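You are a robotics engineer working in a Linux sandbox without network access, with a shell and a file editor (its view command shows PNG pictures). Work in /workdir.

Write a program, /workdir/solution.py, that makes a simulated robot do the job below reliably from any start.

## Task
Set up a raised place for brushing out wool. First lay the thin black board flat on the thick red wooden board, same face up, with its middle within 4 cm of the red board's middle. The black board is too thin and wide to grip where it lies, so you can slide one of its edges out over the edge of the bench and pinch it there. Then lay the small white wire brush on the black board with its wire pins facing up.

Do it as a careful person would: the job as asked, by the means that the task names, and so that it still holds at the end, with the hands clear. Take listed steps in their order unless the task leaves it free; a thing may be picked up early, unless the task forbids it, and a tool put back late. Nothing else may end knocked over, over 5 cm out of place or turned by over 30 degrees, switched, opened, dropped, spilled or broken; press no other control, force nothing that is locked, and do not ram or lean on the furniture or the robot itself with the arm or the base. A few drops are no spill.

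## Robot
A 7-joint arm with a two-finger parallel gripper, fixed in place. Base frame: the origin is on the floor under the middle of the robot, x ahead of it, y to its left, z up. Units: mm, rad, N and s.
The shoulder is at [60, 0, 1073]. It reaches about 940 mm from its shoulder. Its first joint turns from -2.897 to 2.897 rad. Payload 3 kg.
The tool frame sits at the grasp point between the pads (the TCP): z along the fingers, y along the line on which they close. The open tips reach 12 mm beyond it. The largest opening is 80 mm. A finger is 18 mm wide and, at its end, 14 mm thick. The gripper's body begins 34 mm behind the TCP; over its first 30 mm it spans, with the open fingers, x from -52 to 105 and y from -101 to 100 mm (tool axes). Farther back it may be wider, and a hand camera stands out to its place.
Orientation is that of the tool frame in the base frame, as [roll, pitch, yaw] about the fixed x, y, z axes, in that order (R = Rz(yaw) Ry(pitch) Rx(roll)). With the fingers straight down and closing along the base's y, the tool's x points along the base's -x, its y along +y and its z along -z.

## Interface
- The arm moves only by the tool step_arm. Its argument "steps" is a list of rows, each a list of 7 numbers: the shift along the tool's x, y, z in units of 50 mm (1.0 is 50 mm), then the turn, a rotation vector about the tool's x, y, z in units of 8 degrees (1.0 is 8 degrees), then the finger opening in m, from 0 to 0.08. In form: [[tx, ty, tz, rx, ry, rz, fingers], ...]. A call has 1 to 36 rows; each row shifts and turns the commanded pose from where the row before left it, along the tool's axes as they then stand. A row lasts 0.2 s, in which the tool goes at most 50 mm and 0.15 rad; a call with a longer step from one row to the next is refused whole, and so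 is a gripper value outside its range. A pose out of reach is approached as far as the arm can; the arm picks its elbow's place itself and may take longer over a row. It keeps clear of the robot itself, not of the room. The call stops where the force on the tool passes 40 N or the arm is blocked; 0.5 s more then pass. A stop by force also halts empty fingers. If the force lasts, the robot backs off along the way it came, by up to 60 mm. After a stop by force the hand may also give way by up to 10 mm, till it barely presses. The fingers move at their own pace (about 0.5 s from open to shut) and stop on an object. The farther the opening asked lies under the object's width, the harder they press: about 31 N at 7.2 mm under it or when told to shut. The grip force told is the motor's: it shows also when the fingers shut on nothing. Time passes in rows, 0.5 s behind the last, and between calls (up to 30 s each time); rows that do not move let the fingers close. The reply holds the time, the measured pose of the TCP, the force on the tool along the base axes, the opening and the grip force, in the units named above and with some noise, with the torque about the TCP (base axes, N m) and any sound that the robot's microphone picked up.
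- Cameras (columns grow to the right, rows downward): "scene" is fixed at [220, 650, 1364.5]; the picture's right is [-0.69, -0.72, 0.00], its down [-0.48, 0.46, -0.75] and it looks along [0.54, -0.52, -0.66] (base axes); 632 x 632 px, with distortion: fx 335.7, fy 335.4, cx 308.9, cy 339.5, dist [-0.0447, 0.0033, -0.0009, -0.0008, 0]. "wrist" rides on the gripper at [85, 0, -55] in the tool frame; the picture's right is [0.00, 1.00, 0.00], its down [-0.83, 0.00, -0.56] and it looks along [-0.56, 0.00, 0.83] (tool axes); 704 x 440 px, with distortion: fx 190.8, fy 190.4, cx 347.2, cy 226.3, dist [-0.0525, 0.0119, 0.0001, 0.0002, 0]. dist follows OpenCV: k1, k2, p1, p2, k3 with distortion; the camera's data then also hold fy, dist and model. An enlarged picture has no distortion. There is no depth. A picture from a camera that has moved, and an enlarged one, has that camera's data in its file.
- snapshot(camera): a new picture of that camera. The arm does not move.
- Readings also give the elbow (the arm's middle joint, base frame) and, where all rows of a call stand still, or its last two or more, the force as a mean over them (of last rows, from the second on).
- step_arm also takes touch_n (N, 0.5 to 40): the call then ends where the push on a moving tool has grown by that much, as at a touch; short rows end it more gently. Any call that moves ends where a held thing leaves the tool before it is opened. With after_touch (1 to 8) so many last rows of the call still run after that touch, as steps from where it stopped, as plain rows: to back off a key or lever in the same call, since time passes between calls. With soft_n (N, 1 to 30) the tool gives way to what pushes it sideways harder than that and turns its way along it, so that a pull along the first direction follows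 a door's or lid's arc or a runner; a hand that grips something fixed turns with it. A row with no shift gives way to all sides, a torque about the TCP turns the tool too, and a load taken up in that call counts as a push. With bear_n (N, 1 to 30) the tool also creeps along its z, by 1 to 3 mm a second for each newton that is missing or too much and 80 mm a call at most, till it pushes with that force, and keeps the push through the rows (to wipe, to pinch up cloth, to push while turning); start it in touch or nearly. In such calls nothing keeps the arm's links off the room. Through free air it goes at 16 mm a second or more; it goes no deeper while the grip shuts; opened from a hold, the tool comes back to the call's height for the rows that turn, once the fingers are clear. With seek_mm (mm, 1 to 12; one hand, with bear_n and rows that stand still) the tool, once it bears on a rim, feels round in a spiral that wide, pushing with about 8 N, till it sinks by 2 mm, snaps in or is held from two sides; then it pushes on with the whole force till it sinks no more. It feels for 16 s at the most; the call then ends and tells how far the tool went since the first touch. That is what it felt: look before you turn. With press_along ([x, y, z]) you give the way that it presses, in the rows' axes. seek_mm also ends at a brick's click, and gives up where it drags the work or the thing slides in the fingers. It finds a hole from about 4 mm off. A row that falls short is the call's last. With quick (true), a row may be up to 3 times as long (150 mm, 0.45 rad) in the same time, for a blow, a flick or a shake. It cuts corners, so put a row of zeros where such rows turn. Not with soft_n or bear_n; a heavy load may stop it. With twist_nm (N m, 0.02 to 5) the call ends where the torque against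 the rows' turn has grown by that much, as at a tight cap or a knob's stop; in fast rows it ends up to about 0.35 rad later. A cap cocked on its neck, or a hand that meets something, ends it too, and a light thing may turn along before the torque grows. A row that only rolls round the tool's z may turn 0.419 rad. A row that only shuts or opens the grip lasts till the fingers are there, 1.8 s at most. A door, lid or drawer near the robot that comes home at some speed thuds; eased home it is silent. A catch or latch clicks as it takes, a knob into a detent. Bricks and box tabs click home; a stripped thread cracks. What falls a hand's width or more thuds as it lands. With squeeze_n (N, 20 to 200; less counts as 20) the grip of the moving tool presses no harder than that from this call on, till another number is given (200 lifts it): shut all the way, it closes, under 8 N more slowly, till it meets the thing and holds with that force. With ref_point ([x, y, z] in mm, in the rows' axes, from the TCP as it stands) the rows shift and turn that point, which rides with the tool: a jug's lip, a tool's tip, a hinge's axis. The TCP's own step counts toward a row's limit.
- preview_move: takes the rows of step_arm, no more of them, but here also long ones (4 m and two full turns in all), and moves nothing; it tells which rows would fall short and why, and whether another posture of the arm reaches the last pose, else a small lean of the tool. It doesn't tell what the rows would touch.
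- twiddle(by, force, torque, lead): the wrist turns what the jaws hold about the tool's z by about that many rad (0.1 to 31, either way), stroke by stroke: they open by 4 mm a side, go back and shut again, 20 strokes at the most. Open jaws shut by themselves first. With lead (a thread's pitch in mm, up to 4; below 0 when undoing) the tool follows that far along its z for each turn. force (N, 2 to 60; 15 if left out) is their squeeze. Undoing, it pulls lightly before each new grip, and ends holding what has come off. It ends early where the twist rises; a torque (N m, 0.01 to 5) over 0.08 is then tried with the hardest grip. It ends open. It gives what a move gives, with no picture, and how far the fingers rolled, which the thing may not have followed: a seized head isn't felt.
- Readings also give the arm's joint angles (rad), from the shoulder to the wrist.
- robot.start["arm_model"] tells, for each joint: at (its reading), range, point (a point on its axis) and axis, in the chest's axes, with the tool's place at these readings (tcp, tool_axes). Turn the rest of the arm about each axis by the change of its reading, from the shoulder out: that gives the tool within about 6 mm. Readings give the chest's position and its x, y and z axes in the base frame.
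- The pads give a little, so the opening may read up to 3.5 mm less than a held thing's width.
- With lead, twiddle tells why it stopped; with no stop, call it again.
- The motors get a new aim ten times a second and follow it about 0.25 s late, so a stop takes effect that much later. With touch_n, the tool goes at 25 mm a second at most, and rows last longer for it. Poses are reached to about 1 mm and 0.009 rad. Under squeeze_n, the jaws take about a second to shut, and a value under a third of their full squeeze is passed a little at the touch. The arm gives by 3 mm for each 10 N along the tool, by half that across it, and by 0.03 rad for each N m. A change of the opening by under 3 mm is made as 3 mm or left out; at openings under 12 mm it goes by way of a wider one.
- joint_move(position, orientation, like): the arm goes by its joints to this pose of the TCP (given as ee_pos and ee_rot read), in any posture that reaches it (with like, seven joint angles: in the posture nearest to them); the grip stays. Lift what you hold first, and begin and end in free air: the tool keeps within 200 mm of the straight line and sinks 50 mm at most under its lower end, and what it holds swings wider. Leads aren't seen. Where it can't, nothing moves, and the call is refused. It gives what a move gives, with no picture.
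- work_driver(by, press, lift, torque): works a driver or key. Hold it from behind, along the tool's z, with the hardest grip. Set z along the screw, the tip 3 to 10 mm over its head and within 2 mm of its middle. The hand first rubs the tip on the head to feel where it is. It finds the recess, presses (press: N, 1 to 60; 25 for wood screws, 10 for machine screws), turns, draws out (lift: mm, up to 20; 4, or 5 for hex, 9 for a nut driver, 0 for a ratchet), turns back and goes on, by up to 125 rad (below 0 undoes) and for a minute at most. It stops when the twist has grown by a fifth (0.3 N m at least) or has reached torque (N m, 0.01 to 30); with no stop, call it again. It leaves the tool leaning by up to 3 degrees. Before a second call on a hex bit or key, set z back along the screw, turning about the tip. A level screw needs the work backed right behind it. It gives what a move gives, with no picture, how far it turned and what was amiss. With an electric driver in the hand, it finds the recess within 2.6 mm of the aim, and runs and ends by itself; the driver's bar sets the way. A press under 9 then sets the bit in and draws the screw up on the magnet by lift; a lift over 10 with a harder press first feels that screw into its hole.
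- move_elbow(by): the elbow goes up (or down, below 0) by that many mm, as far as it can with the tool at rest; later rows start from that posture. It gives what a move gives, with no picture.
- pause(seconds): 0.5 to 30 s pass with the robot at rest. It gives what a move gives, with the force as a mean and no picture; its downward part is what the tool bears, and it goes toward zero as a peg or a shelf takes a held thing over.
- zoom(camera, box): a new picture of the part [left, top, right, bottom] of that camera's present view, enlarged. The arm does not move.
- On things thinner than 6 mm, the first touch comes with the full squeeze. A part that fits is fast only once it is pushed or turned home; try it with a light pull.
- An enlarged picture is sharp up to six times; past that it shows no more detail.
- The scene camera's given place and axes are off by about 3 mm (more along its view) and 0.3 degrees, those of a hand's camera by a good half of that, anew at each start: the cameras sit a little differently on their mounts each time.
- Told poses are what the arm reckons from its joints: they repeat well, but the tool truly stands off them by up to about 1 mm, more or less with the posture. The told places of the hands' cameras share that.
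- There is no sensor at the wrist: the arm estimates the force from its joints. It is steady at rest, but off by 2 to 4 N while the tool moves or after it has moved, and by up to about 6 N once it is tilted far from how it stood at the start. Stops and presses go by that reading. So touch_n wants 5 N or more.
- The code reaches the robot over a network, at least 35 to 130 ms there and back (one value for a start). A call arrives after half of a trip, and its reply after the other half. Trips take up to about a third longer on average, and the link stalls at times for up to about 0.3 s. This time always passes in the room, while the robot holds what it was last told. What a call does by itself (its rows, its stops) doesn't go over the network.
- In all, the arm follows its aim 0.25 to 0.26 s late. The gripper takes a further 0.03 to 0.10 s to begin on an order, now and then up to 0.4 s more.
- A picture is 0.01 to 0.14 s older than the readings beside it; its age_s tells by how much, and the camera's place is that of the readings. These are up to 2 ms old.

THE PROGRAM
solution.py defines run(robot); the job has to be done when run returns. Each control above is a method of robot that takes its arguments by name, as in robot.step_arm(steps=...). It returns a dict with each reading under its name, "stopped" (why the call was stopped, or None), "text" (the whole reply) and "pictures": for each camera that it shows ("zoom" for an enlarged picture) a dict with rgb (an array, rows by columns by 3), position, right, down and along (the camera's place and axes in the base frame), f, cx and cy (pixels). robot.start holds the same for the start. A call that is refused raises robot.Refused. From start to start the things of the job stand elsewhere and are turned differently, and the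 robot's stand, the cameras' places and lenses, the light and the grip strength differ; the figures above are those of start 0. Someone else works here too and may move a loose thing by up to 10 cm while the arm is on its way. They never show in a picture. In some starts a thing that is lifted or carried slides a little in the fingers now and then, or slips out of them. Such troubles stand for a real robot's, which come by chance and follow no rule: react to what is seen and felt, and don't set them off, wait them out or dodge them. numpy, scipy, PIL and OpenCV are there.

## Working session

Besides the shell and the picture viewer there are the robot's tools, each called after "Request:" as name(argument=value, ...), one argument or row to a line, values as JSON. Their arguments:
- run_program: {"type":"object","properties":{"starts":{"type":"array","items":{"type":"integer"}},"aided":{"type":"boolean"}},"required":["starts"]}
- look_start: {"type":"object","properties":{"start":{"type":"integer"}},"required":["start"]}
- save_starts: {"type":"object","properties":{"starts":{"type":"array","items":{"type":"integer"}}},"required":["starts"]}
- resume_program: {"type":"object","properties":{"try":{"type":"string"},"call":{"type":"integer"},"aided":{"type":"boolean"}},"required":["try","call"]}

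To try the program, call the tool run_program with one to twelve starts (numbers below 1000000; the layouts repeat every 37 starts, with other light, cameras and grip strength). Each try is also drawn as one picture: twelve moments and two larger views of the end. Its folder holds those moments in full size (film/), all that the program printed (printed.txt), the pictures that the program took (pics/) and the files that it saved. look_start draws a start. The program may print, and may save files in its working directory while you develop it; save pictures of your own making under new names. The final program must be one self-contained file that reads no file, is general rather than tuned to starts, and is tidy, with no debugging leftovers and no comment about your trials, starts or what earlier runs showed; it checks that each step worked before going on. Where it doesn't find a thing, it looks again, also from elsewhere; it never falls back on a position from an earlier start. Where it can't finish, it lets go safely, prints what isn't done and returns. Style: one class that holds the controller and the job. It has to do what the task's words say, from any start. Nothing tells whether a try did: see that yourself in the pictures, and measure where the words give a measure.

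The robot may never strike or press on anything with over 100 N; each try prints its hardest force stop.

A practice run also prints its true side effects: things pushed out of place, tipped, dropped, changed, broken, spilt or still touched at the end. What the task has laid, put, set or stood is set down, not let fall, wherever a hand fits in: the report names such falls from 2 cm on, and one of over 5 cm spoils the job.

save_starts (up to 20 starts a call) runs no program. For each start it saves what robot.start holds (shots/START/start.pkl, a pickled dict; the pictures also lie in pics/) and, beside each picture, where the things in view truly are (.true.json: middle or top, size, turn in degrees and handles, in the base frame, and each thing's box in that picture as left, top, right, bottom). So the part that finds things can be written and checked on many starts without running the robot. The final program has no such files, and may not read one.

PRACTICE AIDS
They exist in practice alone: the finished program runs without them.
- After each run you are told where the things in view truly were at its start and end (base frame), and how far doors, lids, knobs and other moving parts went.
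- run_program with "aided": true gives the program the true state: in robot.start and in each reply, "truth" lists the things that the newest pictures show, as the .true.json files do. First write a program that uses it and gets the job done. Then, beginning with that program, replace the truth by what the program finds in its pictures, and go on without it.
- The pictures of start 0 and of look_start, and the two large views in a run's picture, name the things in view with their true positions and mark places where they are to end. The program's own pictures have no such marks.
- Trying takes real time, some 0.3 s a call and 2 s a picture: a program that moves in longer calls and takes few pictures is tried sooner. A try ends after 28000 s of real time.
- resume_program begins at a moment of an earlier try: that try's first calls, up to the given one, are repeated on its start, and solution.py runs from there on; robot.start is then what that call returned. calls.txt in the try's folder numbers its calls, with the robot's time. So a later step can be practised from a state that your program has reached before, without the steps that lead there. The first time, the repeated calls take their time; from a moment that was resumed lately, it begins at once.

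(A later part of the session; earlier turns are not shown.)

View /workdir/runs/007_start0/film.png

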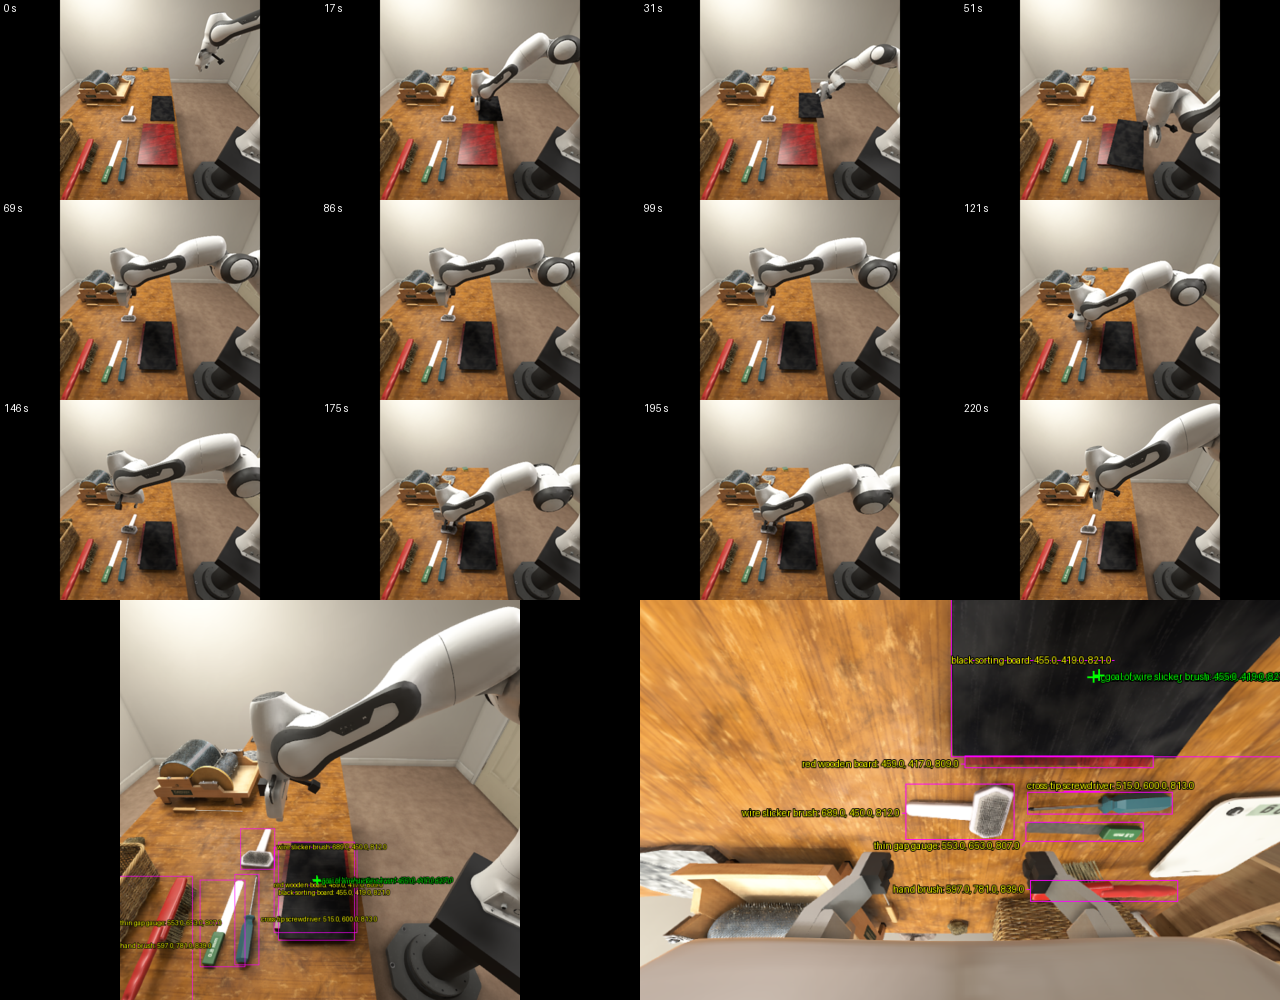

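```bash
cd /workdir && tail -n +126 runs/007_start0/log.txt | grep -v -E "fit (None|black|red)|see_boards|lies|snapshot|look_for|pins_up|sh 0\.[2-5]" | grep -A2 -E "choose|feel_down|put_brush|white" | grep -v "^--" | sed -e 's/q\[.*\]//' -e 's/np.float64//' | cut -c1-135 | head -75; P=runs/007_start0/pics; ls $P/*.png | tr '\n' ' ' | sed 's#runs/007_start0/pics/##g'
```

```text
  < fit white [270.5 833.  800.5] yaw 312.0 sh 0.90 iv 1.00 su 49 ERR [1.1 2.2 0.5] -0.0 tilt 0
   62 step_ t101.7 [214.8 809.8 837.2] F[0.0, 0.2, 0.5] gap 80.1/0.1  
  < fit white [206.6 845.8 800.5] yaw 312.3 sh 0.78 iv 0.91 su 30 ERR [3.  1.5 0.5] 0.3 tilt 0
   64 step_ t103.1 [215.  809.7 866.3] F[-1.5, -0.9, -0.6] gap 80.1/0.1  
   65 step_ t104.4 [214.7 809.7 970.9] F[0.6, -1.8, 0.2] gap 80.1/0.1  
  < fit white [204.3 839.7 800.5] yaw 311.6 sh 0.87 iv 1.00 su 51 ERR [ 0.6 -4.6  0.5] -0.4 tilt 0
> pick_brush
  < choose_grip {'spot': [-54.0, (-26.5)], 'heading': 1.57, 'lean': 0.0, 'width': 62.0, 'opening': 80.0, 'merit': -15.0}
   68 joint t114.6 [149.  816.2 970.7] F[0.3, -2.0, 0.1] gap 80.1/0.0  
   69 step_ t115.8 [148.8 816.6 889.9] F[-0.7, 0.0, 1.5] gap 80.1/0.0  
  < fit white [205.  845.5 800.5] yaw 312.1 sh 0.92 iv 1.00 su 50 ERR [1.4 1.3 0.5] 0.1 tilt 0
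   71 step_ t117.4 [149.7 822.  837.5] F[0.7, -0.9, 1.7] gap 80.1/0.0  
  < fit white [203.2 846.4 800.5] yaw 312.2 sh 0.66 iv 1.00 su 20 ERR [-0.5  2.2  0.5] 0.2 tilt 0
   73 step_ t118.5 [147.9 822.6 836.7] F[0.5, -1.9, -0.3] gap 80.1/0.1  
   75 step_ t121.0 [148.2 822.5 828.6] F[-1.3, -1.6, -0.2] gap 80.1/0.1  
  < feel_down -0.20000000000004547
   77 step_ t123.7 [147.2 822.5 814.4] F[1.2, -1.3, -1.0] gap 80.1/0.1  
   78 step_ t125.2 [147.3 822.4 814.4] F[0.9, -1.8, -0.5] gap 60.3/31.1  
> put_brush
   79 step_ t126.6 [147.5 822.2 855.9] F[0.2, -0.6, -0.8] gap 60.3/30.7  
   80 step_ t128.5 [ 86.1 741.4 857.3] F[-0.2, -0.8, -0.4] gap 0.0/21.6  stopped in row 5: the held thing left the tool; the commanded 
  < fit white [169.3 796.7 800.5] yaw 308.6 sh 0.98 iv 1.00 su 57 ERR [-0.4 -2.3  0.5] -0.4 tilt 0
> pick_brush
  < choose_grip {'spot': [(-4.0), 0], 'heading': 3.14, 'lean': 0.0, 'width': 26.0, 'opening': 54.0, 'merit': 0.0}
   88 joint t146.0 [165.  797.6 970.5] F[0.1, -1.0, -0.2] gap 80.1/0.2  
   89 step_ t147.4 [165.6 796.9 889.9] F[0.5, -2.0, 0.5] gap 54.0/0.0  
  < fit white [167.3 799.7 800.5] yaw 308.9 sh 0.82 iv 1.00 su 29 ERR [-2.4  0.7  0.5] -0.1 tilt 0
   91 step_ t148.8 [164.1 799.7 836.7] F[-0.4, -1.8, -0.7] gap 54.0/0.1  
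   93 step_ t149.9 [166.  800.6 836.5] F[-0.2, -0.6, -1.4] gap 54.0/0.2  
  < feel_down 0.0
   95 step_ t153.0 [166.7 800.9 814.6] F[0.2, -1.1, -0.4] gap 54.0/0.2  
   96 step_ t154.4 [166.8 800.9 814.5] F[0.0, -1.0, -0.3] gap 30.0/31.3  
  < fit white [168.7 797.  800.5] yaw 309.0 sh 0.95 iv 1.00 su 53 ERR [-0.3 -4.2  0.5] -0.0 tilt 0
> pick_brush
  < choose_grip {'spot': [(-4.0), 0], 'heading': 3.14, 'lean': 0.0, 'width': 26.0, 'opening': 54.0, 'merit': 0.0}
   102 joint t165.3 [164.8 797.6 970. ] F[-1.5, 0.0, 0.0] gap 80.1/0.1  
   103 step_ t166.5 [165.  798.  890.7] F[-0.8, -0.2, -0.5] gap 54.0/0.1  
  < fit white [167.  801.7 800.5] yaw 309.5 sh 0.78 iv 1.00 su 27 ERR [-2.   0.6  0.5] 0.5 tilt 0
   105 step_ t168.2 [163.3 802.1 836.7] F[-1.0, -2.1, -0.6] gap 54.0/0.0  
  < fit white [169.9 801.9 800.5] yaw 308.9 sh 0.63 iv 1.00 su 23 ERR [0.9 0.7 0.5] -0.1 tilt 0
   107 step_ t169.3 [165.9 802.6 837.4] F[-1.9, -0.5, -0.2] gap 54.0/0.1  
  < feel_down -0.10000000000002274
   109 step_ t172.4 [165.8 802.5 814.4] F[-1.5, 0.3, 0.0] gap 54.0/0.1  
   110 step_ t173.9 [165.8 802.5 814.3] F[-1.6, 0.3, 0.1] gap 30.0/30.9  
  < fit white [168.6 798.8 800.5] yaw 309.4 sh 0.95 iv 1.00 su 53 ERR [-0.4 -3.8  0.5] -0.6 tilt 0
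> pick_brush
  < choose_grip {'spot': [(-4.0), 0], 'heading': 3.14, 'lean': 0.0, 'width': 26.0, 'opening': 54.0, 'merit': 0.0}
   116 joint t184.7 [164.1 799.4 970.4] F[-1.2, -1.7, -0.6] gap 80.1/0.1  
   117 step_ t186.0 [164.9 799.  889.9] F[0.6, -1.0, 0.7] gap 54.0/0.0  
  < fit white [167.2 802.8 800.5] yaw 309.9 sh 0.80 iv 1.00 su 26 ERR [-1.8  0.2  0.5] -0.1 tilt 0
   119 step_ t187.6 [163.2 803.3 837. ] F[-0.2, -2.1, 0.0] gap 54.0/0.1  
  < fit white [169.6 803.1 800.5] yaw 309.3 sh 0.61 iv 1.00 su 20 ERR [0.6 0.5 0.5] -0.7 tilt 0
   121 step_ t188.7 [165.5 803.  837. ] F[0.0, -1.2, -1.0] gap 54.0/0.0  
  < feel_down -0.10000000000002274
   123 step_ t191.8 [165.3 804.  814.2] F[-0.3, -1.9, 1.0] gap 54.0/0.0  
   124 step_ t193.3 [165.2 804.  814.1] F[-0.3, -2.2, 1.1] gap 30.0/31.1  
  < fit white [168.1 800.  800.5] yaw 309.8 sh 0.95 iv 1.00 su 53 ERR [-0.9 -4.   0.5] -0.2 tilt 0
> pick_brush
  < choose_grip {'spot': [(-4.0), 0], 'heading': 3.14, 'lean': 0.0, 'width': 26.0, 'opening': 54.0, 'merit': 0.0}
   130 joint t204.4 [164.3 800.3 970.3] F[-0.7, -0.2, 0.5] gap 80.1/0.1  
   131 step_ t205.7 [164.3 800.4 889.9] F[-0.7, -1.2, 0.9] gap 54.0/0.1  
  < fit white [167.6 804.1 800.5] yaw 310.4 sh 0.95 iv 1.00 su 50 ERR [-1.4  0.2  0.5] 0.4 tilt 0
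   133 step_ t207.1 [163.6 804.9 836.9] F[-1.1, -3.0, 0.4] gap 54.0/0.1  
   135 step_ t208.2 [166.  805.1 837.2] F[-1.8, -1.9, -0.5] gap 54.0/0.0  
  < feel_down -0.10000000000002274
   137 step_ t211.3 [165.7 805.6 814.4] F[-0.2, -1.1, -0.3] gap 54.0/0.1  
   138 step_ t212.8 [165.6 805.5 814.4] F[-0.2, -1.0, -0.2] gap 30.0/31.2  
000_scene.png 000_wrist.png 003_wrist.png 005_wrist.png 008_wrist.png 017_wrist.png 035_wrist.png 038_wrist.png 046_wrist.png 049_wrist.png 053_wrist.png 055_wrist.png 071_wrist.png 073_wrist.png 077_wrist.png 079_wrist.png 084_wrist.png 088_wrist.png 090_wrist.png 106_wrist.png 108_wrist.png 112_wrist.png 114_wrist.png 124_wrist.png 128_wrist.png 130_wrist.png 140_wrist.png 144_wrist.png 146_wrist.png 156_wrist.png 160_wrist.png 162_wrist.png 172_wrist.png 
```

```bash
cd /workdir && ls && wc -l main.py dbg.py && cat main.py
```

```text
an1.py
an2.py
col.py
dbg.py
ed.py
exp
kin.py
main.py
mm.py
mont.py
o1.py
pics
runs
shots
solution.py
start0
summ.py
truth.py
tv.py
util.py
  832 main.py
   58 dbg.py
  890 total
"""Lay the thin black board on the red board, then the wire brush on the black board.

Lengths are in mm and angles in rad, in the base frame. A thing's pose is the place of its
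middle (xy), its heading (yaw) and the height of its underside (z).
"""
from itertools import product
from types import SimpleNamespace as Record

import cv2
import numpy as np
from scipy.spatial.transform import Rotation

UP = np.array([0.0, 0.0, 1.0])

# The things: half their length and width, their thickness and their outline (anticlockwise).
CORNERS = np.array([[1, 1], [-1, 1], [-1, -1], [1, -1]], float)
BLACK = Record(colour="black", fringe=0.0, half=np.array([150, 87.5]), thick=6, outline=CORNERS * [150, 87.5])
RED = Record(colour="red", fringe=0.5, half=np.array([130, 100.0]), thick=18, outline=CORNERS * [130, 100])
BRUSH = Record(colour="white", fringe=0.0, half=np.array([85, 54.0]), thick=12, outline=np.array(
    [[85, 11], [-23, 13.5], [-23, 38], [-54, 54], [-85, 40],
     [-85, -40], [-54, -54], [-23, -38], [-23, -13.5], [85, -11]], float))
PIN_FIELD = np.array([[-31, 33], [-54, 46], [-83, 36], [-83, -36], [-54, -46], [-31, -33]], float)
HANDLE_GRIP, HANDLE_WIDTH = -4.0, 26.0
HEAD_GRIP, HEAD_WIDTH = -54.0, 62.0

# The hand, in tool axes.
TIP, FINGER_HALF_WIDTH, FINGER_THICK = 12.0, 9.0, 14.0
CAMERA = np.array([85.0, 0.0, -55.0])
HAND_CORNERS = np.array([[x, y, z] for x, half_y, z in (
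    (9, 20, 12), (-9, 20, 12), (22, 100, -34), (-22, 100, -34), (32, 100, -48), (-32, 100, -48),
    (-52, 20, -44), (-52, 20, -80), (85, 15, -36), (105, 15, -50)) for y in (-half_y, half_y)], float)

# The arm: modified Denavit-Hartenberg rows (a, d, alpha) and how the readings map to their angles.
LINKS = [(0, 0, 0), (0, 0, -np.pi / 2), (0, 316, np.pi / 2), (82.5, 0, np.pi / 2),
         (-82.5, 384, -np.pi / 2), (0, 0, np.pi / 2), (88, 0, np.pi / 2)]
FLANGE = (0, 207, 0, 0.75 * np.pi)
JOINT_SIGN = np.array([1, 1, 1, -1, 1, -1, 1])
JOINT_ZERO = np.array([0, 0, 0, 0, 0, np.pi, np.pi / 4])
# Rows of balls that cover the arm: link, first and last centre, radius, count.
HULL = [(1, (0, 0, -60), (0, 0, 60), 62, 3), (2, (0, 0, -220), (0, 0, -70), 62, 3),
        (3, (0, 0, -60), (0, 0, 60), 62, 3), (4, (0, 0, -310), (0, 0, -210), 60, 3),
        (4, (0, 80, -200), (0, 80, -60), 30, 4), (4, (0, 60, 0), (0, 60, 0), 55, 1),
        (5, (0, 0, -30), (0, 0, 10), 52, 2), (6, (0, 0, -40), (0, 0, 80), 47, 4),
        (7, (0, -72, -68), (0, 72, -68), 34, 5), (7, (85, -15, -62), (85, 15, -62), 24, 2)]
BALL_LINK = np.array([link for link, _, _, _, count in HULL for _ in range(count)])
BALL_RADIUS = np.array([radius for _, _, _, radius, count in HULL for _ in range(count)])
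BALL_CENTRE = np.concatenate([np.linspace(a, b, count) for _, a, b, _, count in HULL])
# The robot's own stand, from the shoulder: its top plate and its mast.
PLATE_CENTRE, PLATE_HALF = np.array([-60, 50, -353]), np.array([163, 177, 20])
MAST = np.array([-220, 173])

OVERHANG = 46.0      # how far the black board is drawn out over the bench edge
PINCH_DEPTH = 17.0   # how far inside the corner's two edges it is pinched
SKIM = 2.2           # the gap under the fingertips while they push or grip
CENTRED = 8.0        # the black board is nudged until it lies this near the red board's middle
TOLERANCE = 40.0     # what the task allows there


def unit(angle):
    return np.array([np.cos(angle), np.sin(angle)])


def bearing(vector):
    return np.arctan2(vector[1], vector[0])


def turned(points, angle):
    """Points of the plane, turned about the origin."""
    return np.asarray(points, float) @ np.array([unit(angle), unit(angle + np.pi / 2)])


def wrap(angle, period=2 * np.pi):
    return (angle + period / 2) % period - period / 2


def at(xy, z):
    """Points of the plane, set at a height."""
    xy = np.asarray(xy, float)
    return np.concatenate([xy, np.broadcast_to(z, xy.shape[:-1])[..., None]], -1)


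def ramp(values, zero, one):
    return np.clip((values - zero) / (one - zero), 0, 1)


def hand_down(heading, lean=0.0):
    """Fingers down, the camera on the side of the heading; the fingers lean toward that side."""
    side = at(unit(heading), 0)
    x, z = side * np.cos(lean) + UP * np.sin(lean), side * np.sin(lean) - UP * np.cos(lean)
    return np.stack([x, np.cross(z, x), z], 1)


def hand_level(heading, side):
    """Fingers level along the heading, one above the other; the camera left (1) or right (-1)."""
    y, z = UP * side, at(unit(heading), 0)
    return np.stack([np.cross(y, z), y, z], 1)


def link_transform(a, d, alpha, angle):
    c, s, ca, sa = np.cos(angle), np.sin(angle), np.cos(alpha), np.sin(alpha)
    rows = [[c, -s, 0, a], [s * ca, c * ca, -sa, -d * sa], [s * sa, c * sa, ca, d * ca], [0, 0, 0, 1]]
    return np.stack([np.stack(np.broadcast_arrays(*row, c)[:4], -1) for row in rows], -2)


def depth_inside(thing, points):
    """How far points lie inside a thing's rectangle; below zero, outside it."""
    return np.min(thing.kind.half - np.abs(turned(points - thing.xy, -thing.yaw)), axis=-1)


def outline_points(kind, spacing):
    """Points along a thing's outline, clear of its corners, and the outward normals there."""
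    points, normals = [], []
    for a, b in zip(kind.outline, np.roll(kind.outline, -1, 0)):
        length = np.linalg.norm(b - a)
        along = (b - a) / length
        for distance in np.linspace(4, length - 4, max(2, int(length / spacing))):
            points.append(a + along * distance)
            normals.append([along[1], -along[0]])
    return np.array(points), np.array(normals)


class Job:
    """The controller of the arm, what finds things in its pictures, and the job itself."""

    def __init__(self, robot):
        self.robot = robot
        model = robot.start["arm_model"]
        self.low, self.high = np.array(model["range"]).T
        self.shoulder = np.array(robot.start["chest position"]) + model["point"][0]
        self.opening = 0.08
        self.read(robot.start, reached=False)
        self.bench = None    # height of the bench top
        self.inward = None   # direction across the bench edge, away from the robot
        self.edge = None     # where the edge lies along that direction
        self.red = self.black = self.brush = None

    # ------------------------------------------------------------------ moving

    def read(self, reply, reached=True):
        """Takes in the readings of a reply; tells whether the tool is where it was sent."""
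        self.position = np.array(reply["ee_pos"])
        self.axes = Rotation.from_euler("xyz", reply["ee_rot"]).as_matrix()
        self.joints = np.array(reply["joint angles"])
        self.gap = reply["finger_gap"]
        reached = (reached and not reply["stopped"] and np.linalg.norm(self.position - self.aim) < 4
                   and Rotation.from_matrix(self.axes.T @ self.aim_axes).magnitude() < 0.04)
        if not reached:
            self.aim, self.aim_axes = self.position, self.axes
        return reached

    def rows(self, position, axes, speed):
        """The rows of a straight, evenly turning move from the commanded pose."""
        shift = position - self.aim
        turn = Rotation.from_matrix(self.aim_axes.T @ axes).as_rotvec()
        count = int(max(np.linalg.norm(shift) / (0.2 * speed),
                        np.linalg.norm(turn) / min(0.14, speed / 1000))) + 1
        rows = []
        for done in np.arange(count) / count:
            now = self.aim_axes @ Rotation.from_rotvec(turn * done).as_matrix()
            rows.append([*(shift @ now / count / 50).tolist(),
                         *(np.degrees(turn) / count / 8).tolist(), self.opening])
        return rows

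    def move(self, position, axes=None, speed=200, touch=None):
        """Moves in a straight line, with touch only until the push grows by that force."""
        axes = self.aim_axes if axes is None else axes
        rows = self.rows(position, axes, speed)
        options = {} if touch is None else {"touch_n": touch}
        for first in range(0, len(rows), 36):
            reply = self.robot.step_arm(steps=rows[first:first + 36], **options)
            if reply["stopped"]:
                break
        self.aim, self.aim_axes = position, axes
        return self.read(reply)

    def swing(self, position, axes, like=None):
        """Goes by the joints to a pose in free air, in a roomy posture."""
        like = self.posture(position, axes)[0] if like is None else like
        if like is None:
            return False
        try:
            reply = self.robot.joint_move(position=position.tolist(), like=like.tolist(),
                                          orientation=Rotation.from_matrix(axes).as_euler("xyz").tolist())
        except self.robot.Refused:
            return False
        self.aim, self.aim_axes = position, axes
        return self.read(reply)

    def set_fingers(self, opening):
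        """Opens or shuts the fingers to so many mm and waits for them."""
        self.opening = opening / 1000
        self.read(self.robot.step_arm(steps=[[0, 0, 0, 0, 0, 0, self.opening]] * 3))

    def rise(self, height):
        """Brings the tool straight up to at least that height over the bench."""
        if self.aim[2] < self.bench + height - 5:
            self.move(at(self.aim[:2], self.bench + height))

    def travel(self, position, axes):
        """Takes the empty hand to a pose above the bench, turning it high up if it has to turn far."""
        if Rotation.from_matrix(self.aim_axes.T @ axes).magnitude() < 0.9:
            self.rise(min(position[2] - self.bench, 90))
            if self.move(position, axes):
                return True
        self.rise(170)
        above = self.within_reach(at(position[:2], max(position[2], self.bench + 170)), axes)
        return self.swing(above, axes) and (np.allclose(above, position) or self.move(position, axes))

    def feel_down(self, height):
        """Lowers the tool until it touches; tells how far above that height it did, or None."""
        start = self.aim
        for _ in range(2):
            if self.move(at(start[:2], height - 6), speed=25, touch=6):
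                return None
            if self.position[2] < height + 4:
                break
            self.move(self.aim + 4 * UP)
        else:
            return self.position[2] - 4 - height
        return self.position[2] - height

    # -------------------------------------------------------------- kinematics

    def balls(self, joints):
        """The centres of the balls that cover the arm, for any number of postures."""
        angles = joints * JOINT_SIGN + JOINT_ZERO
        frames = [np.eye(4)]
        for number, link in enumerate(LINKS):
            frames.append(frames[-1] @ link_transform(*link, angles[..., number]))
        frames = np.stack(frames[1:] + [frames[-1] @ link_transform(*FLANGE)], -3)[..., BALL_LINK, :, :]
        return self.shoulder + frames[..., :3, 3] + np.einsum("...ij,...j->...i", frames[..., :3, :3], BALL_CENTRE)

    def postures(self, position, axes):
        """Postures that reach a pose, solved in closed form for a range of last-joint angles."""
        tool = np.eye(4)
        tool[:3, :3], tool[:3, 3] = axes, position - self.shoulder
        q7 = np.linspace(self.low[6], self.high[6], 160) + JOINT_ZERO[6]
        wrist = tool @ np.linalg.inv(link_transform(*LINKS[6], q7) @ link_transform(*FLANGE))
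        back = -np.einsum("nji,nj->ni", wrist[:, :3, :3], wrist[:, :3, 3])
        upper, offset, fore = LINKS[2][1], LINKS[3][0], LINKS[4][1]
        a, b = np.hypot(upper, offset), np.hypot(fore, offset)
        found = []
        with np.errstate(invalid="ignore"):
            q4 = (np.arctan2(upper, offset) + np.arctan2(fore, offset) - 2 * np.pi
                  + np.arccos((a * a + b * b - np.sum(back ** 2, 1)) / (2 * a * b)))
            elbow = link_transform(*LINKS[3], q4)
            forearm = elbow @ link_transform(*LINKS[4], 0.0)
            due = np.einsum("nji,nj->ni", forearm[:, :3, :3], -upper * UP - forearm[:, :3, 3])
            for bend, flip in product((1, -1), repeat=2):
                q6 = np.arctan2(back[:, 0], back[:, 1]) + bend * np.arccos(due[:, 2] / np.hypot(*back.T[:2]))
                sixth = link_transform(*LINKS[5], q6)
                q5 = bearing(due.T) - bearing(np.einsum("nij,nj->in", sixth[:, :3, :3], back))
                rest = (elbow @ link_transform(*LINKS[4], q5) @ sixth)[:, :3, :3]
                third = wrist[:, :3, :3] @ rest.transpose(0, 2, 1)
                q1 = np.arctan2(flip * third[:, 1, 2], flip * third[:, 0, 2])
                q2 = flip * np.arccos(third[:, 2, 2])
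                q3 = np.arctan2(flip * third[:, 2, 1], -flip * third[:, 2, 0])
                found.append((np.stack([q1, q2, q3, q4, q5, q6, q7], 1) - JOINT_ZERO) * JOINT_SIGN)
            middle = (self.low + self.high) / 2
            found = middle + wrap(np.concatenate(found) - middle)
        return found[np.all((found > self.low) & (found < self.high), 1)]

    def room(self, joints):
        """The room that postures leave, in mm: to the bench, the stand, the arm and the joints' ends."""
        def outside(excess):
            return np.linalg.norm(np.maximum(excess, 0), axis=-1) + np.minimum(excess.max(-1), 0)

        balls = self.balls(joints)
        own = balls - self.shoulder
        plate = outside(np.abs(own - PLATE_CENTRE) - PLATE_HALF) - BALL_RADIUS
        mast = np.linalg.norm(own[..., :2] - MAST, axis=-1) - 30 - BALL_RADIUS
        trunk = np.linalg.norm(at(own[..., :2], np.maximum(own[..., 2], 0)), axis=-1) - 75 - BALL_RADIUS
        edge = -np.inf if self.edge is None else self.edge
        across = np.zeros(balls.shape[:-1]) if self.edge is None else balls[..., :2] @ self.inward
        bench = outside(np.stack([edge - across, balls[..., 2] - self.bench], -1)) - BALL_RADIUS
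        ends = 250 * np.minimum(joints - self.low, self.high - joints)
        straight = 150 * (joints[..., 3:4] - 0.55)
        return np.concatenate([plate, mast, trunk[..., BALL_LINK >= 4], bench[..., BALL_LINK < 7],
                               ends, straight], -1).min(-1)

    def posture(self, position, axes, near=None):
        """A roomy posture for a pose, near a given or else a relaxed one, and the room it leaves."""
        found = self.postures(position, axes)
        if near is None:
            near = np.array([bearing(position - self.shoulder), 0.4, 0, 2, 0, 1, -0.8])
        else:
            found = found[np.abs(found - near).max(1) < 1.3]
        if not len(found):
            return None, -np.inf
        room = self.room(found)
        best = np.argmax(np.minimum(room, 60) - 25 * np.linalg.norm(found - near, axis=1))
        return found[best], room[best]

    def within_reach(self, position, axes):
        """The nearest place on the line from the shoulder at which the arm holds these axes with ease."""
< truncated lines 320-557 >
            view = self.look_from(place)
            if self.see_boards(view):
                return view
        return None

    def see_boards(self, view):
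        """Takes both boards' poses from a picture, if it shows them well enough."""
        black = self.find(view, BLACK, [self.bench, self.bench + RED.thick], self.black.xy, 450, free_height=True)
        if not black or black.in_view < 0.7:
            return False
        red = self.fit(view, self.red) or self.find(view, RED, [self.bench], self.red.xy, 250)
        if red:
            self.red = red
        elif depth_inside(self.red, black.xy) < 0:
            return False
        corners = black.xy + turned(outline_points(BLACK, 10)[0], black.yaw)
        lift = black.z - self.bench
        if depth_inside(self.red, corners).max() < 0:
            black.lies, black.z = "on the bench", self.bench
        elif depth_inside(self.red, black.xy) > 0:
            black.lies, black.z = "on the red board", self.bench + RED.thick
        else:
            black.lies, black.z = "leaning", self.bench + RED.thick / 2
        self.black = self.fit(view, black) or black
        self.black.lies, self.black.lift = black.lies, lift
        return True

    def see_brush(self, view, centre, reach):
        """The brush in a picture, on the bench or on the black board; None if it is not seen."""
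        found = []
        for z in (self.bench, self.black.z + BLACK.thick):
            brush = self.find(view, BRUSH, [z], centre, reach)
            if brush and brush.share > 0.4 and brush.in_view > 0.6:
                brush.on_board = depth_inside(self.black, brush.xy + turned([-35, 0], brush.yaw)) > 0
                if brush.on_board == (z > self.bench):
                    found.append(brush)
        return max(found, key=lambda brush: brush.share, default=None)

    def look_for_brush(self, view):
        """Finds the brush in this picture, or else in others, and tells which picture showed it."""
        behind = self.red.xy + 130 * self.inward
        along = turned(self.inward, np.pi / 2)
        places = [None, behind - 200 * along, behind + 200 * along, behind - 450 * along, behind]
        for place in places:
            if place is not None:
                view = self.look_from(place, 260, 0.0)
            self.brush = self.see_brush(view, view.position[:2], 550)
            if self.brush:
                return view
        return None

    # --------------------------------------------------------- the black board

    @staticmethod
    def facing(board, direction):
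        """The board's axis nearest to a direction: its heading, and the half sizes along and across it."""
        quarter = round(wrap(bearing(direction) - board.yaw) / (np.pi / 2))
        return board.yaw + quarter * np.pi / 2, *np.roll(board.kind.half, quarter)

    def hand_for_pushing(self, heading, place):
        """Fingers down and side by side across the heading, with the camera nearer to the robot."""
        return hand_down(heading + np.pi * (unit(heading) @ (place - self.shoulder[:2]) > 0))

    def shove(self, board, direction, goal, goal_heading, floor, bare):
        """Sets both fingertips behind a side of a board and slides it to a goal, turned to a heading.

        The tips skim the floor; if that is the bare bench, they first feel for it.
        """
        heading, depth, _ = self.facing(board, direction)
        start = board.xy - (depth + FINGER_HALF_WIDTH + 10) * unit(heading)
        end = goal - (depth + FINGER_HALF_WIDTH) * unit(goal_heading)
        axes = self.hand_for_pushing(heading, start)
        self.opening = 0.08
        if not self.travel(at(start, floor + 80), axes):
            return
        view = self.picture("wrist")
        check = self.fit(view, board)
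        if check and np.linalg.norm(check.xy - board.xy) > 8:
            return
        self.move(at(start, floor + TIP + 28))
        if bare:
            error = self.feel_down(floor + TIP)
            if error is None or error > 10:
                return
            self.bench = floor = floor + error
        if not self.move(at(start, floor + TIP + SKIM), speed=25, touch=None if bare else 8):
            return
        end_axes = Rotation.from_rotvec(UP * wrap(goal_heading - heading)).as_matrix() @ axes
        self.move(at(end, floor + TIP + SKIM), end_axes, speed=45)
        self.move(self.aim - at(5 * unit(goal_heading), 0), speed=45)

    def slide_out(self):
        """Draws the black board by its far side till its near side juts out over the bench edge."""
        black = self.black
        _, depth, _ = self.facing(black, -self.inward)
        goal = black.xy + (self.edge - OVERHANG + depth - black.xy @ self.inward) * self.inward
        self.shove(black, -self.inward, goal, bearing(-self.inward), self.bench, bare=True)

    def plan_carry(self):
        """Chooses the corner to pinch and where to set the board down; None if no corner juts out."""
        black, red, plans = self.black, self.red, []
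        heading, depth, breadth = self.facing(black, self.inward)
        for side, slant, turn, short in product((1, -1), np.radians([25, 35, 45, 55]),
                                                np.radians([0, 10, 20, 30]), (0, 25, 50, 75)):
            corner = turned([PINCH_DEPTH - depth, side * (PINCH_DEPTH - breadth)], heading)
            pick_axes = hand_level(heading + side * slant, side)
            put_axes = hand_level(heading + side * (slant - turn), side)
            pick = black.xy + corner
            if pick @ self.inward + self.hand_front(pick_axes) > self.edge - 5:
                continue
            corner = turned(corner, -side * turn)
            put = red.xy + corner + short * turned(self.inward, -side * np.pi / 2)
            put += min(0, self.edge - 7 - self.hand_front(put_axes) - put @ self.inward) * self.inward
            margin = depth_inside(red, put - corner)
            merit = min(margin, 42) - 0.12 * short - 12 * turn - 3 * abs(slant - 0.6)
            plans.append(Record(merit=merit, margin=margin, side=side, pick_axes=pick_axes, put_axes=put_axes,
                                pick=at(pick, self.bench + BLACK.thick / 2 + 0.5), middle=put - corner,
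                                put=at(put, self.bench + RED.thick + BLACK.thick / 2),
                                yaw=black.yaw - side * turn))
        best = None
        for plan in sorted(plans, key=lambda plan: -plan.merit):
            if plan.margin < 15 or best and plan.merit < best.merit:
                continue
            plan.posture, room = self.posture(plan.pick, plan.pick_axes)
            posture = plan.posture
            for share in (0.0, 0.35, 0.7, 1.0):
                if room > 20:
                    posture, more = self.posture(plan.pick + share * (plan.put - plan.pick), plan.put_axes, posture)
                    room = min(room, more)
            plan.merit -= max(0, 50 - room)
            if room > 20 and (best is None or plan.merit > best.merit):
                best = plan
        return best

    def hand_front(self, axes):
        """How far the hand reaches beyond the TCP toward the bench."""
        return np.max((HAND_CORNERS @ axes.T)[:, :2] @ self.inward)

    def holds(self, width):
        return abs(self.gap - width) < max(2.5, 0.15 * width)

    def carry(self, plan):
        """Pinches the jutting corner, carries the board low over the red one and sets it down on it."""
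        aside = at(turned(self.inward, -plan.side * np.pi / 2), 0)
        outside = plan.pick - 55 * plan.pick_axes[:, 2]
        above = at(outside[:2], self.bench + 180)
        self.opening = 0.04
        self.rise(180)
        if not self.swing(above, plan.pick_axes, self.posture(above, plan.pick_axes, plan.posture)[0]):
            return
        if self.move(outside) and self.move(plan.pick, speed=50):
            self.set_fingers(0)
            lift = (RED.thick + 16) * UP
            abreast = plan.put + aside * ((plan.pick - plan.put) @ aside)
            over = plan.put + lift - RED.thick * UP
            if (self.holds(BLACK.thick) and self.move(plan.pick + lift, speed=40) and self.holds(BLACK.thick)
                    and self.move(at(abreast[:2], over[2]), plan.put_axes, speed=80)
                    and self.move(over, speed=90) and self.holds(BLACK.thick)):
                self.move(plan.put - 0.5 * UP, speed=20, touch=8)
            self.set_fingers(36)
        self.move(self.aim + 70 * aside - at(12 * self.inward, 0), speed=100)
        self.move(at(outside[:2], self.aim[2]) + 30 * aside)
        self.move(above, plan.pick_axes)

    def centre(self):
        """Nudges the black board toward the red board's middle, across the bench edge first."""
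        black, red = self.black, self.red
        ahead = unit(self.facing(red, self.inward)[0])
        along = turned(ahead, np.pi / 2)
        miss = red.xy - black.xy
        if abs(miss @ ahead) < 6:
            ahead, along = along, ahead
        ahead = ahead * np.sign(miss @ ahead)
        drift = np.clip(miss @ along, -0.25 * (miss @ ahead), 0.25 * (miss @ ahead))
        goal = black.xy + (miss @ ahead) * ahead + drift * along
        self.shove(black, ahead, goal, bearing(ahead), self.bench + RED.thick, bare=False)

    def stack_boards(self):
        """Works on the black board till it lies on the middle of the red one; gives the last picture."""
        nudges = 0
        for _ in range(12):
            view = self.look_at_boards()
            if view is None:
                return None
            if self.black.lies == "on the red board":
                miss = np.linalg.norm(self.black.xy - self.red.xy)
                if miss < CENTRED or nudges >= 4 and miss < TOLERANCE - 10:
                    return view
                nudges += 1
                self.centre()
            else:
                plan = self.plan_carry()
                if plan:
                    self.carry(plan)
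                else:
                    self.slide_out()
        return None

    # --------------------------------------------------------------- the brush

    def grip_pose(self, grip, brush):
        """Where the tool stands to take a brush with this grip."""
        axes = hand_down(brush.yaw + grip.heading, grip.lean)
        height = SKIM + TIP * np.cos(grip.lean) + FINGER_HALF_WIDTH * np.sin(grip.lean)
        return at(brush.xy + turned(grip.spot, brush.yaw), brush.z + height), axes

    def choose_grip(self, brush):
        """The handle from above if the arm reaches it; else, leaning, the near wing of the head."""
        grips = []
        for lean in np.radians([0, 10, 20, 30, 38, 45]):
            for heading in (np.pi, 0):
                spot = [HANDLE_GRIP + TIP * np.sin(lean), 0]
                grips.append(Record(spot=spot, heading=heading, lean=lean, width=HANDLE_WIDTH, opening=54,
                                    merit=-40 * lean - 3 * (heading == 0)))
            wing = 17.5 + TIP * np.sin(lean) + FINGER_HALF_WIDTH * np.cos(lean)
            for side in (1, -1):
                grips.append(Record(spot=[HEAD_GRIP, -side * wing], heading=side * np.pi / 2, lean=lean,
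                                    width=HEAD_WIDTH, opening=80, merit=-15 - 25 * lean))
        for grip in grips:
            room = self.posture(*self.grip_pose(grip, brush))[1]
            grip.merit += min(room, 45) - 45 if room > 10 else -np.inf
        best = max(grips, key=lambda grip: grip.merit)
        return best if np.isfinite(best.merit) else None

    def pick_brush(self):
        """Grips the brush, looking at it again on the way down; gives the grip, or None."""
        grip = self.choose_grip(self.brush)
        if grip is None:
            return None
        self.opening = grip.opening / 1000
        position, axes = self.grip_pose(grip, self.brush)
        if not self.travel(position - 75 * axes[:, 2], axes):
            return None
        for height in (22, 0):
            view = self.picture("wrist")
            seen = self.fit(view, self.brush) or self.see_brush(view, self.brush.xy, 150)
            if not seen or np.linalg.norm(seen.xy - self.brush.xy) > 12:
                return None
            self.brush = seen
            position, axes = self.grip_pose(grip, seen)
            self.move(position + max(height, 22) * UP, axes, speed=100)
        error = self.feel_down(position[2] - SKIM)
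        if error is None or error > 5:
            return None
        self.move(self.aim + SKIM * UP)
        self.set_fingers(0)
        if self.holds(grip.width):
            return grip
        self.set_fingers(grip.opening)
        return None

    def put_brush(self, grip):
        """Carries the brush low to the middle of the black board and sets it down there."""
        yaw = self.brush.yaw + wrap(self.black.yaw - self.brush.yaw, np.pi)
        goal = Record(xy=self.black.xy, yaw=yaw, z=self.black.z + BLACK.thick)
        position, axes = self.grip_pose(grip, goal)
        over = position + 18 * UP
        if (self.move(at(self.aim[:2], over[2]), speed=60) and self.holds(grip.width)
                and self.move(over, axes, speed=110) and self.holds(grip.width)):
            self.move(position - 0.7 * UP, speed=20, touch=6)
        self.set_fingers(grip.opening)
        self.move(self.aim + 30 * UP, speed=80)

    def lay_brush(self, view):
        """Works on the brush till it lies well on the black board; gives the last picture."""
        for _ in range(7):
            view = self.look_for_brush(view)
            if view is None or not self.pins_up(view, self.brush):
                return None
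            outline = self.brush.xy + turned(BRUSH.outline, self.brush.yaw)
            if self.brush.on_board and depth_inside(self.black, outline).min() > 0:
                return view
            grip = self.pick_brush()
            if grip:
                self.put_brush(grip)
                view = self.look_from(self.black.xy)
                self.see_boards(view)
            else:
                self.move(self.aim + 30 * UP, speed=80)
                view = self.look_from(self.brush.xy - 170 * self.inward, 240, 0.0)
        return None

    # ----------------------------------------------------------------- the job

    def work(self):
        """Does the job; tells what is not done, if anything."""
        if not self.survey():
            return "nothing is done: the boards or the bench edge were not found"
        view = self.stack_boards()
        if view is None:
            return "the black board is not on the middle of the red board, and the brush is not laid"
        if self.lay_brush(view) is None:
            return "the brush does not lie on the black board with its pins up"
        return None


def run(robot):
    undone = Job(robot).work()
    print("Done." if undone is None else f"Not finished: {undone}.")
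```

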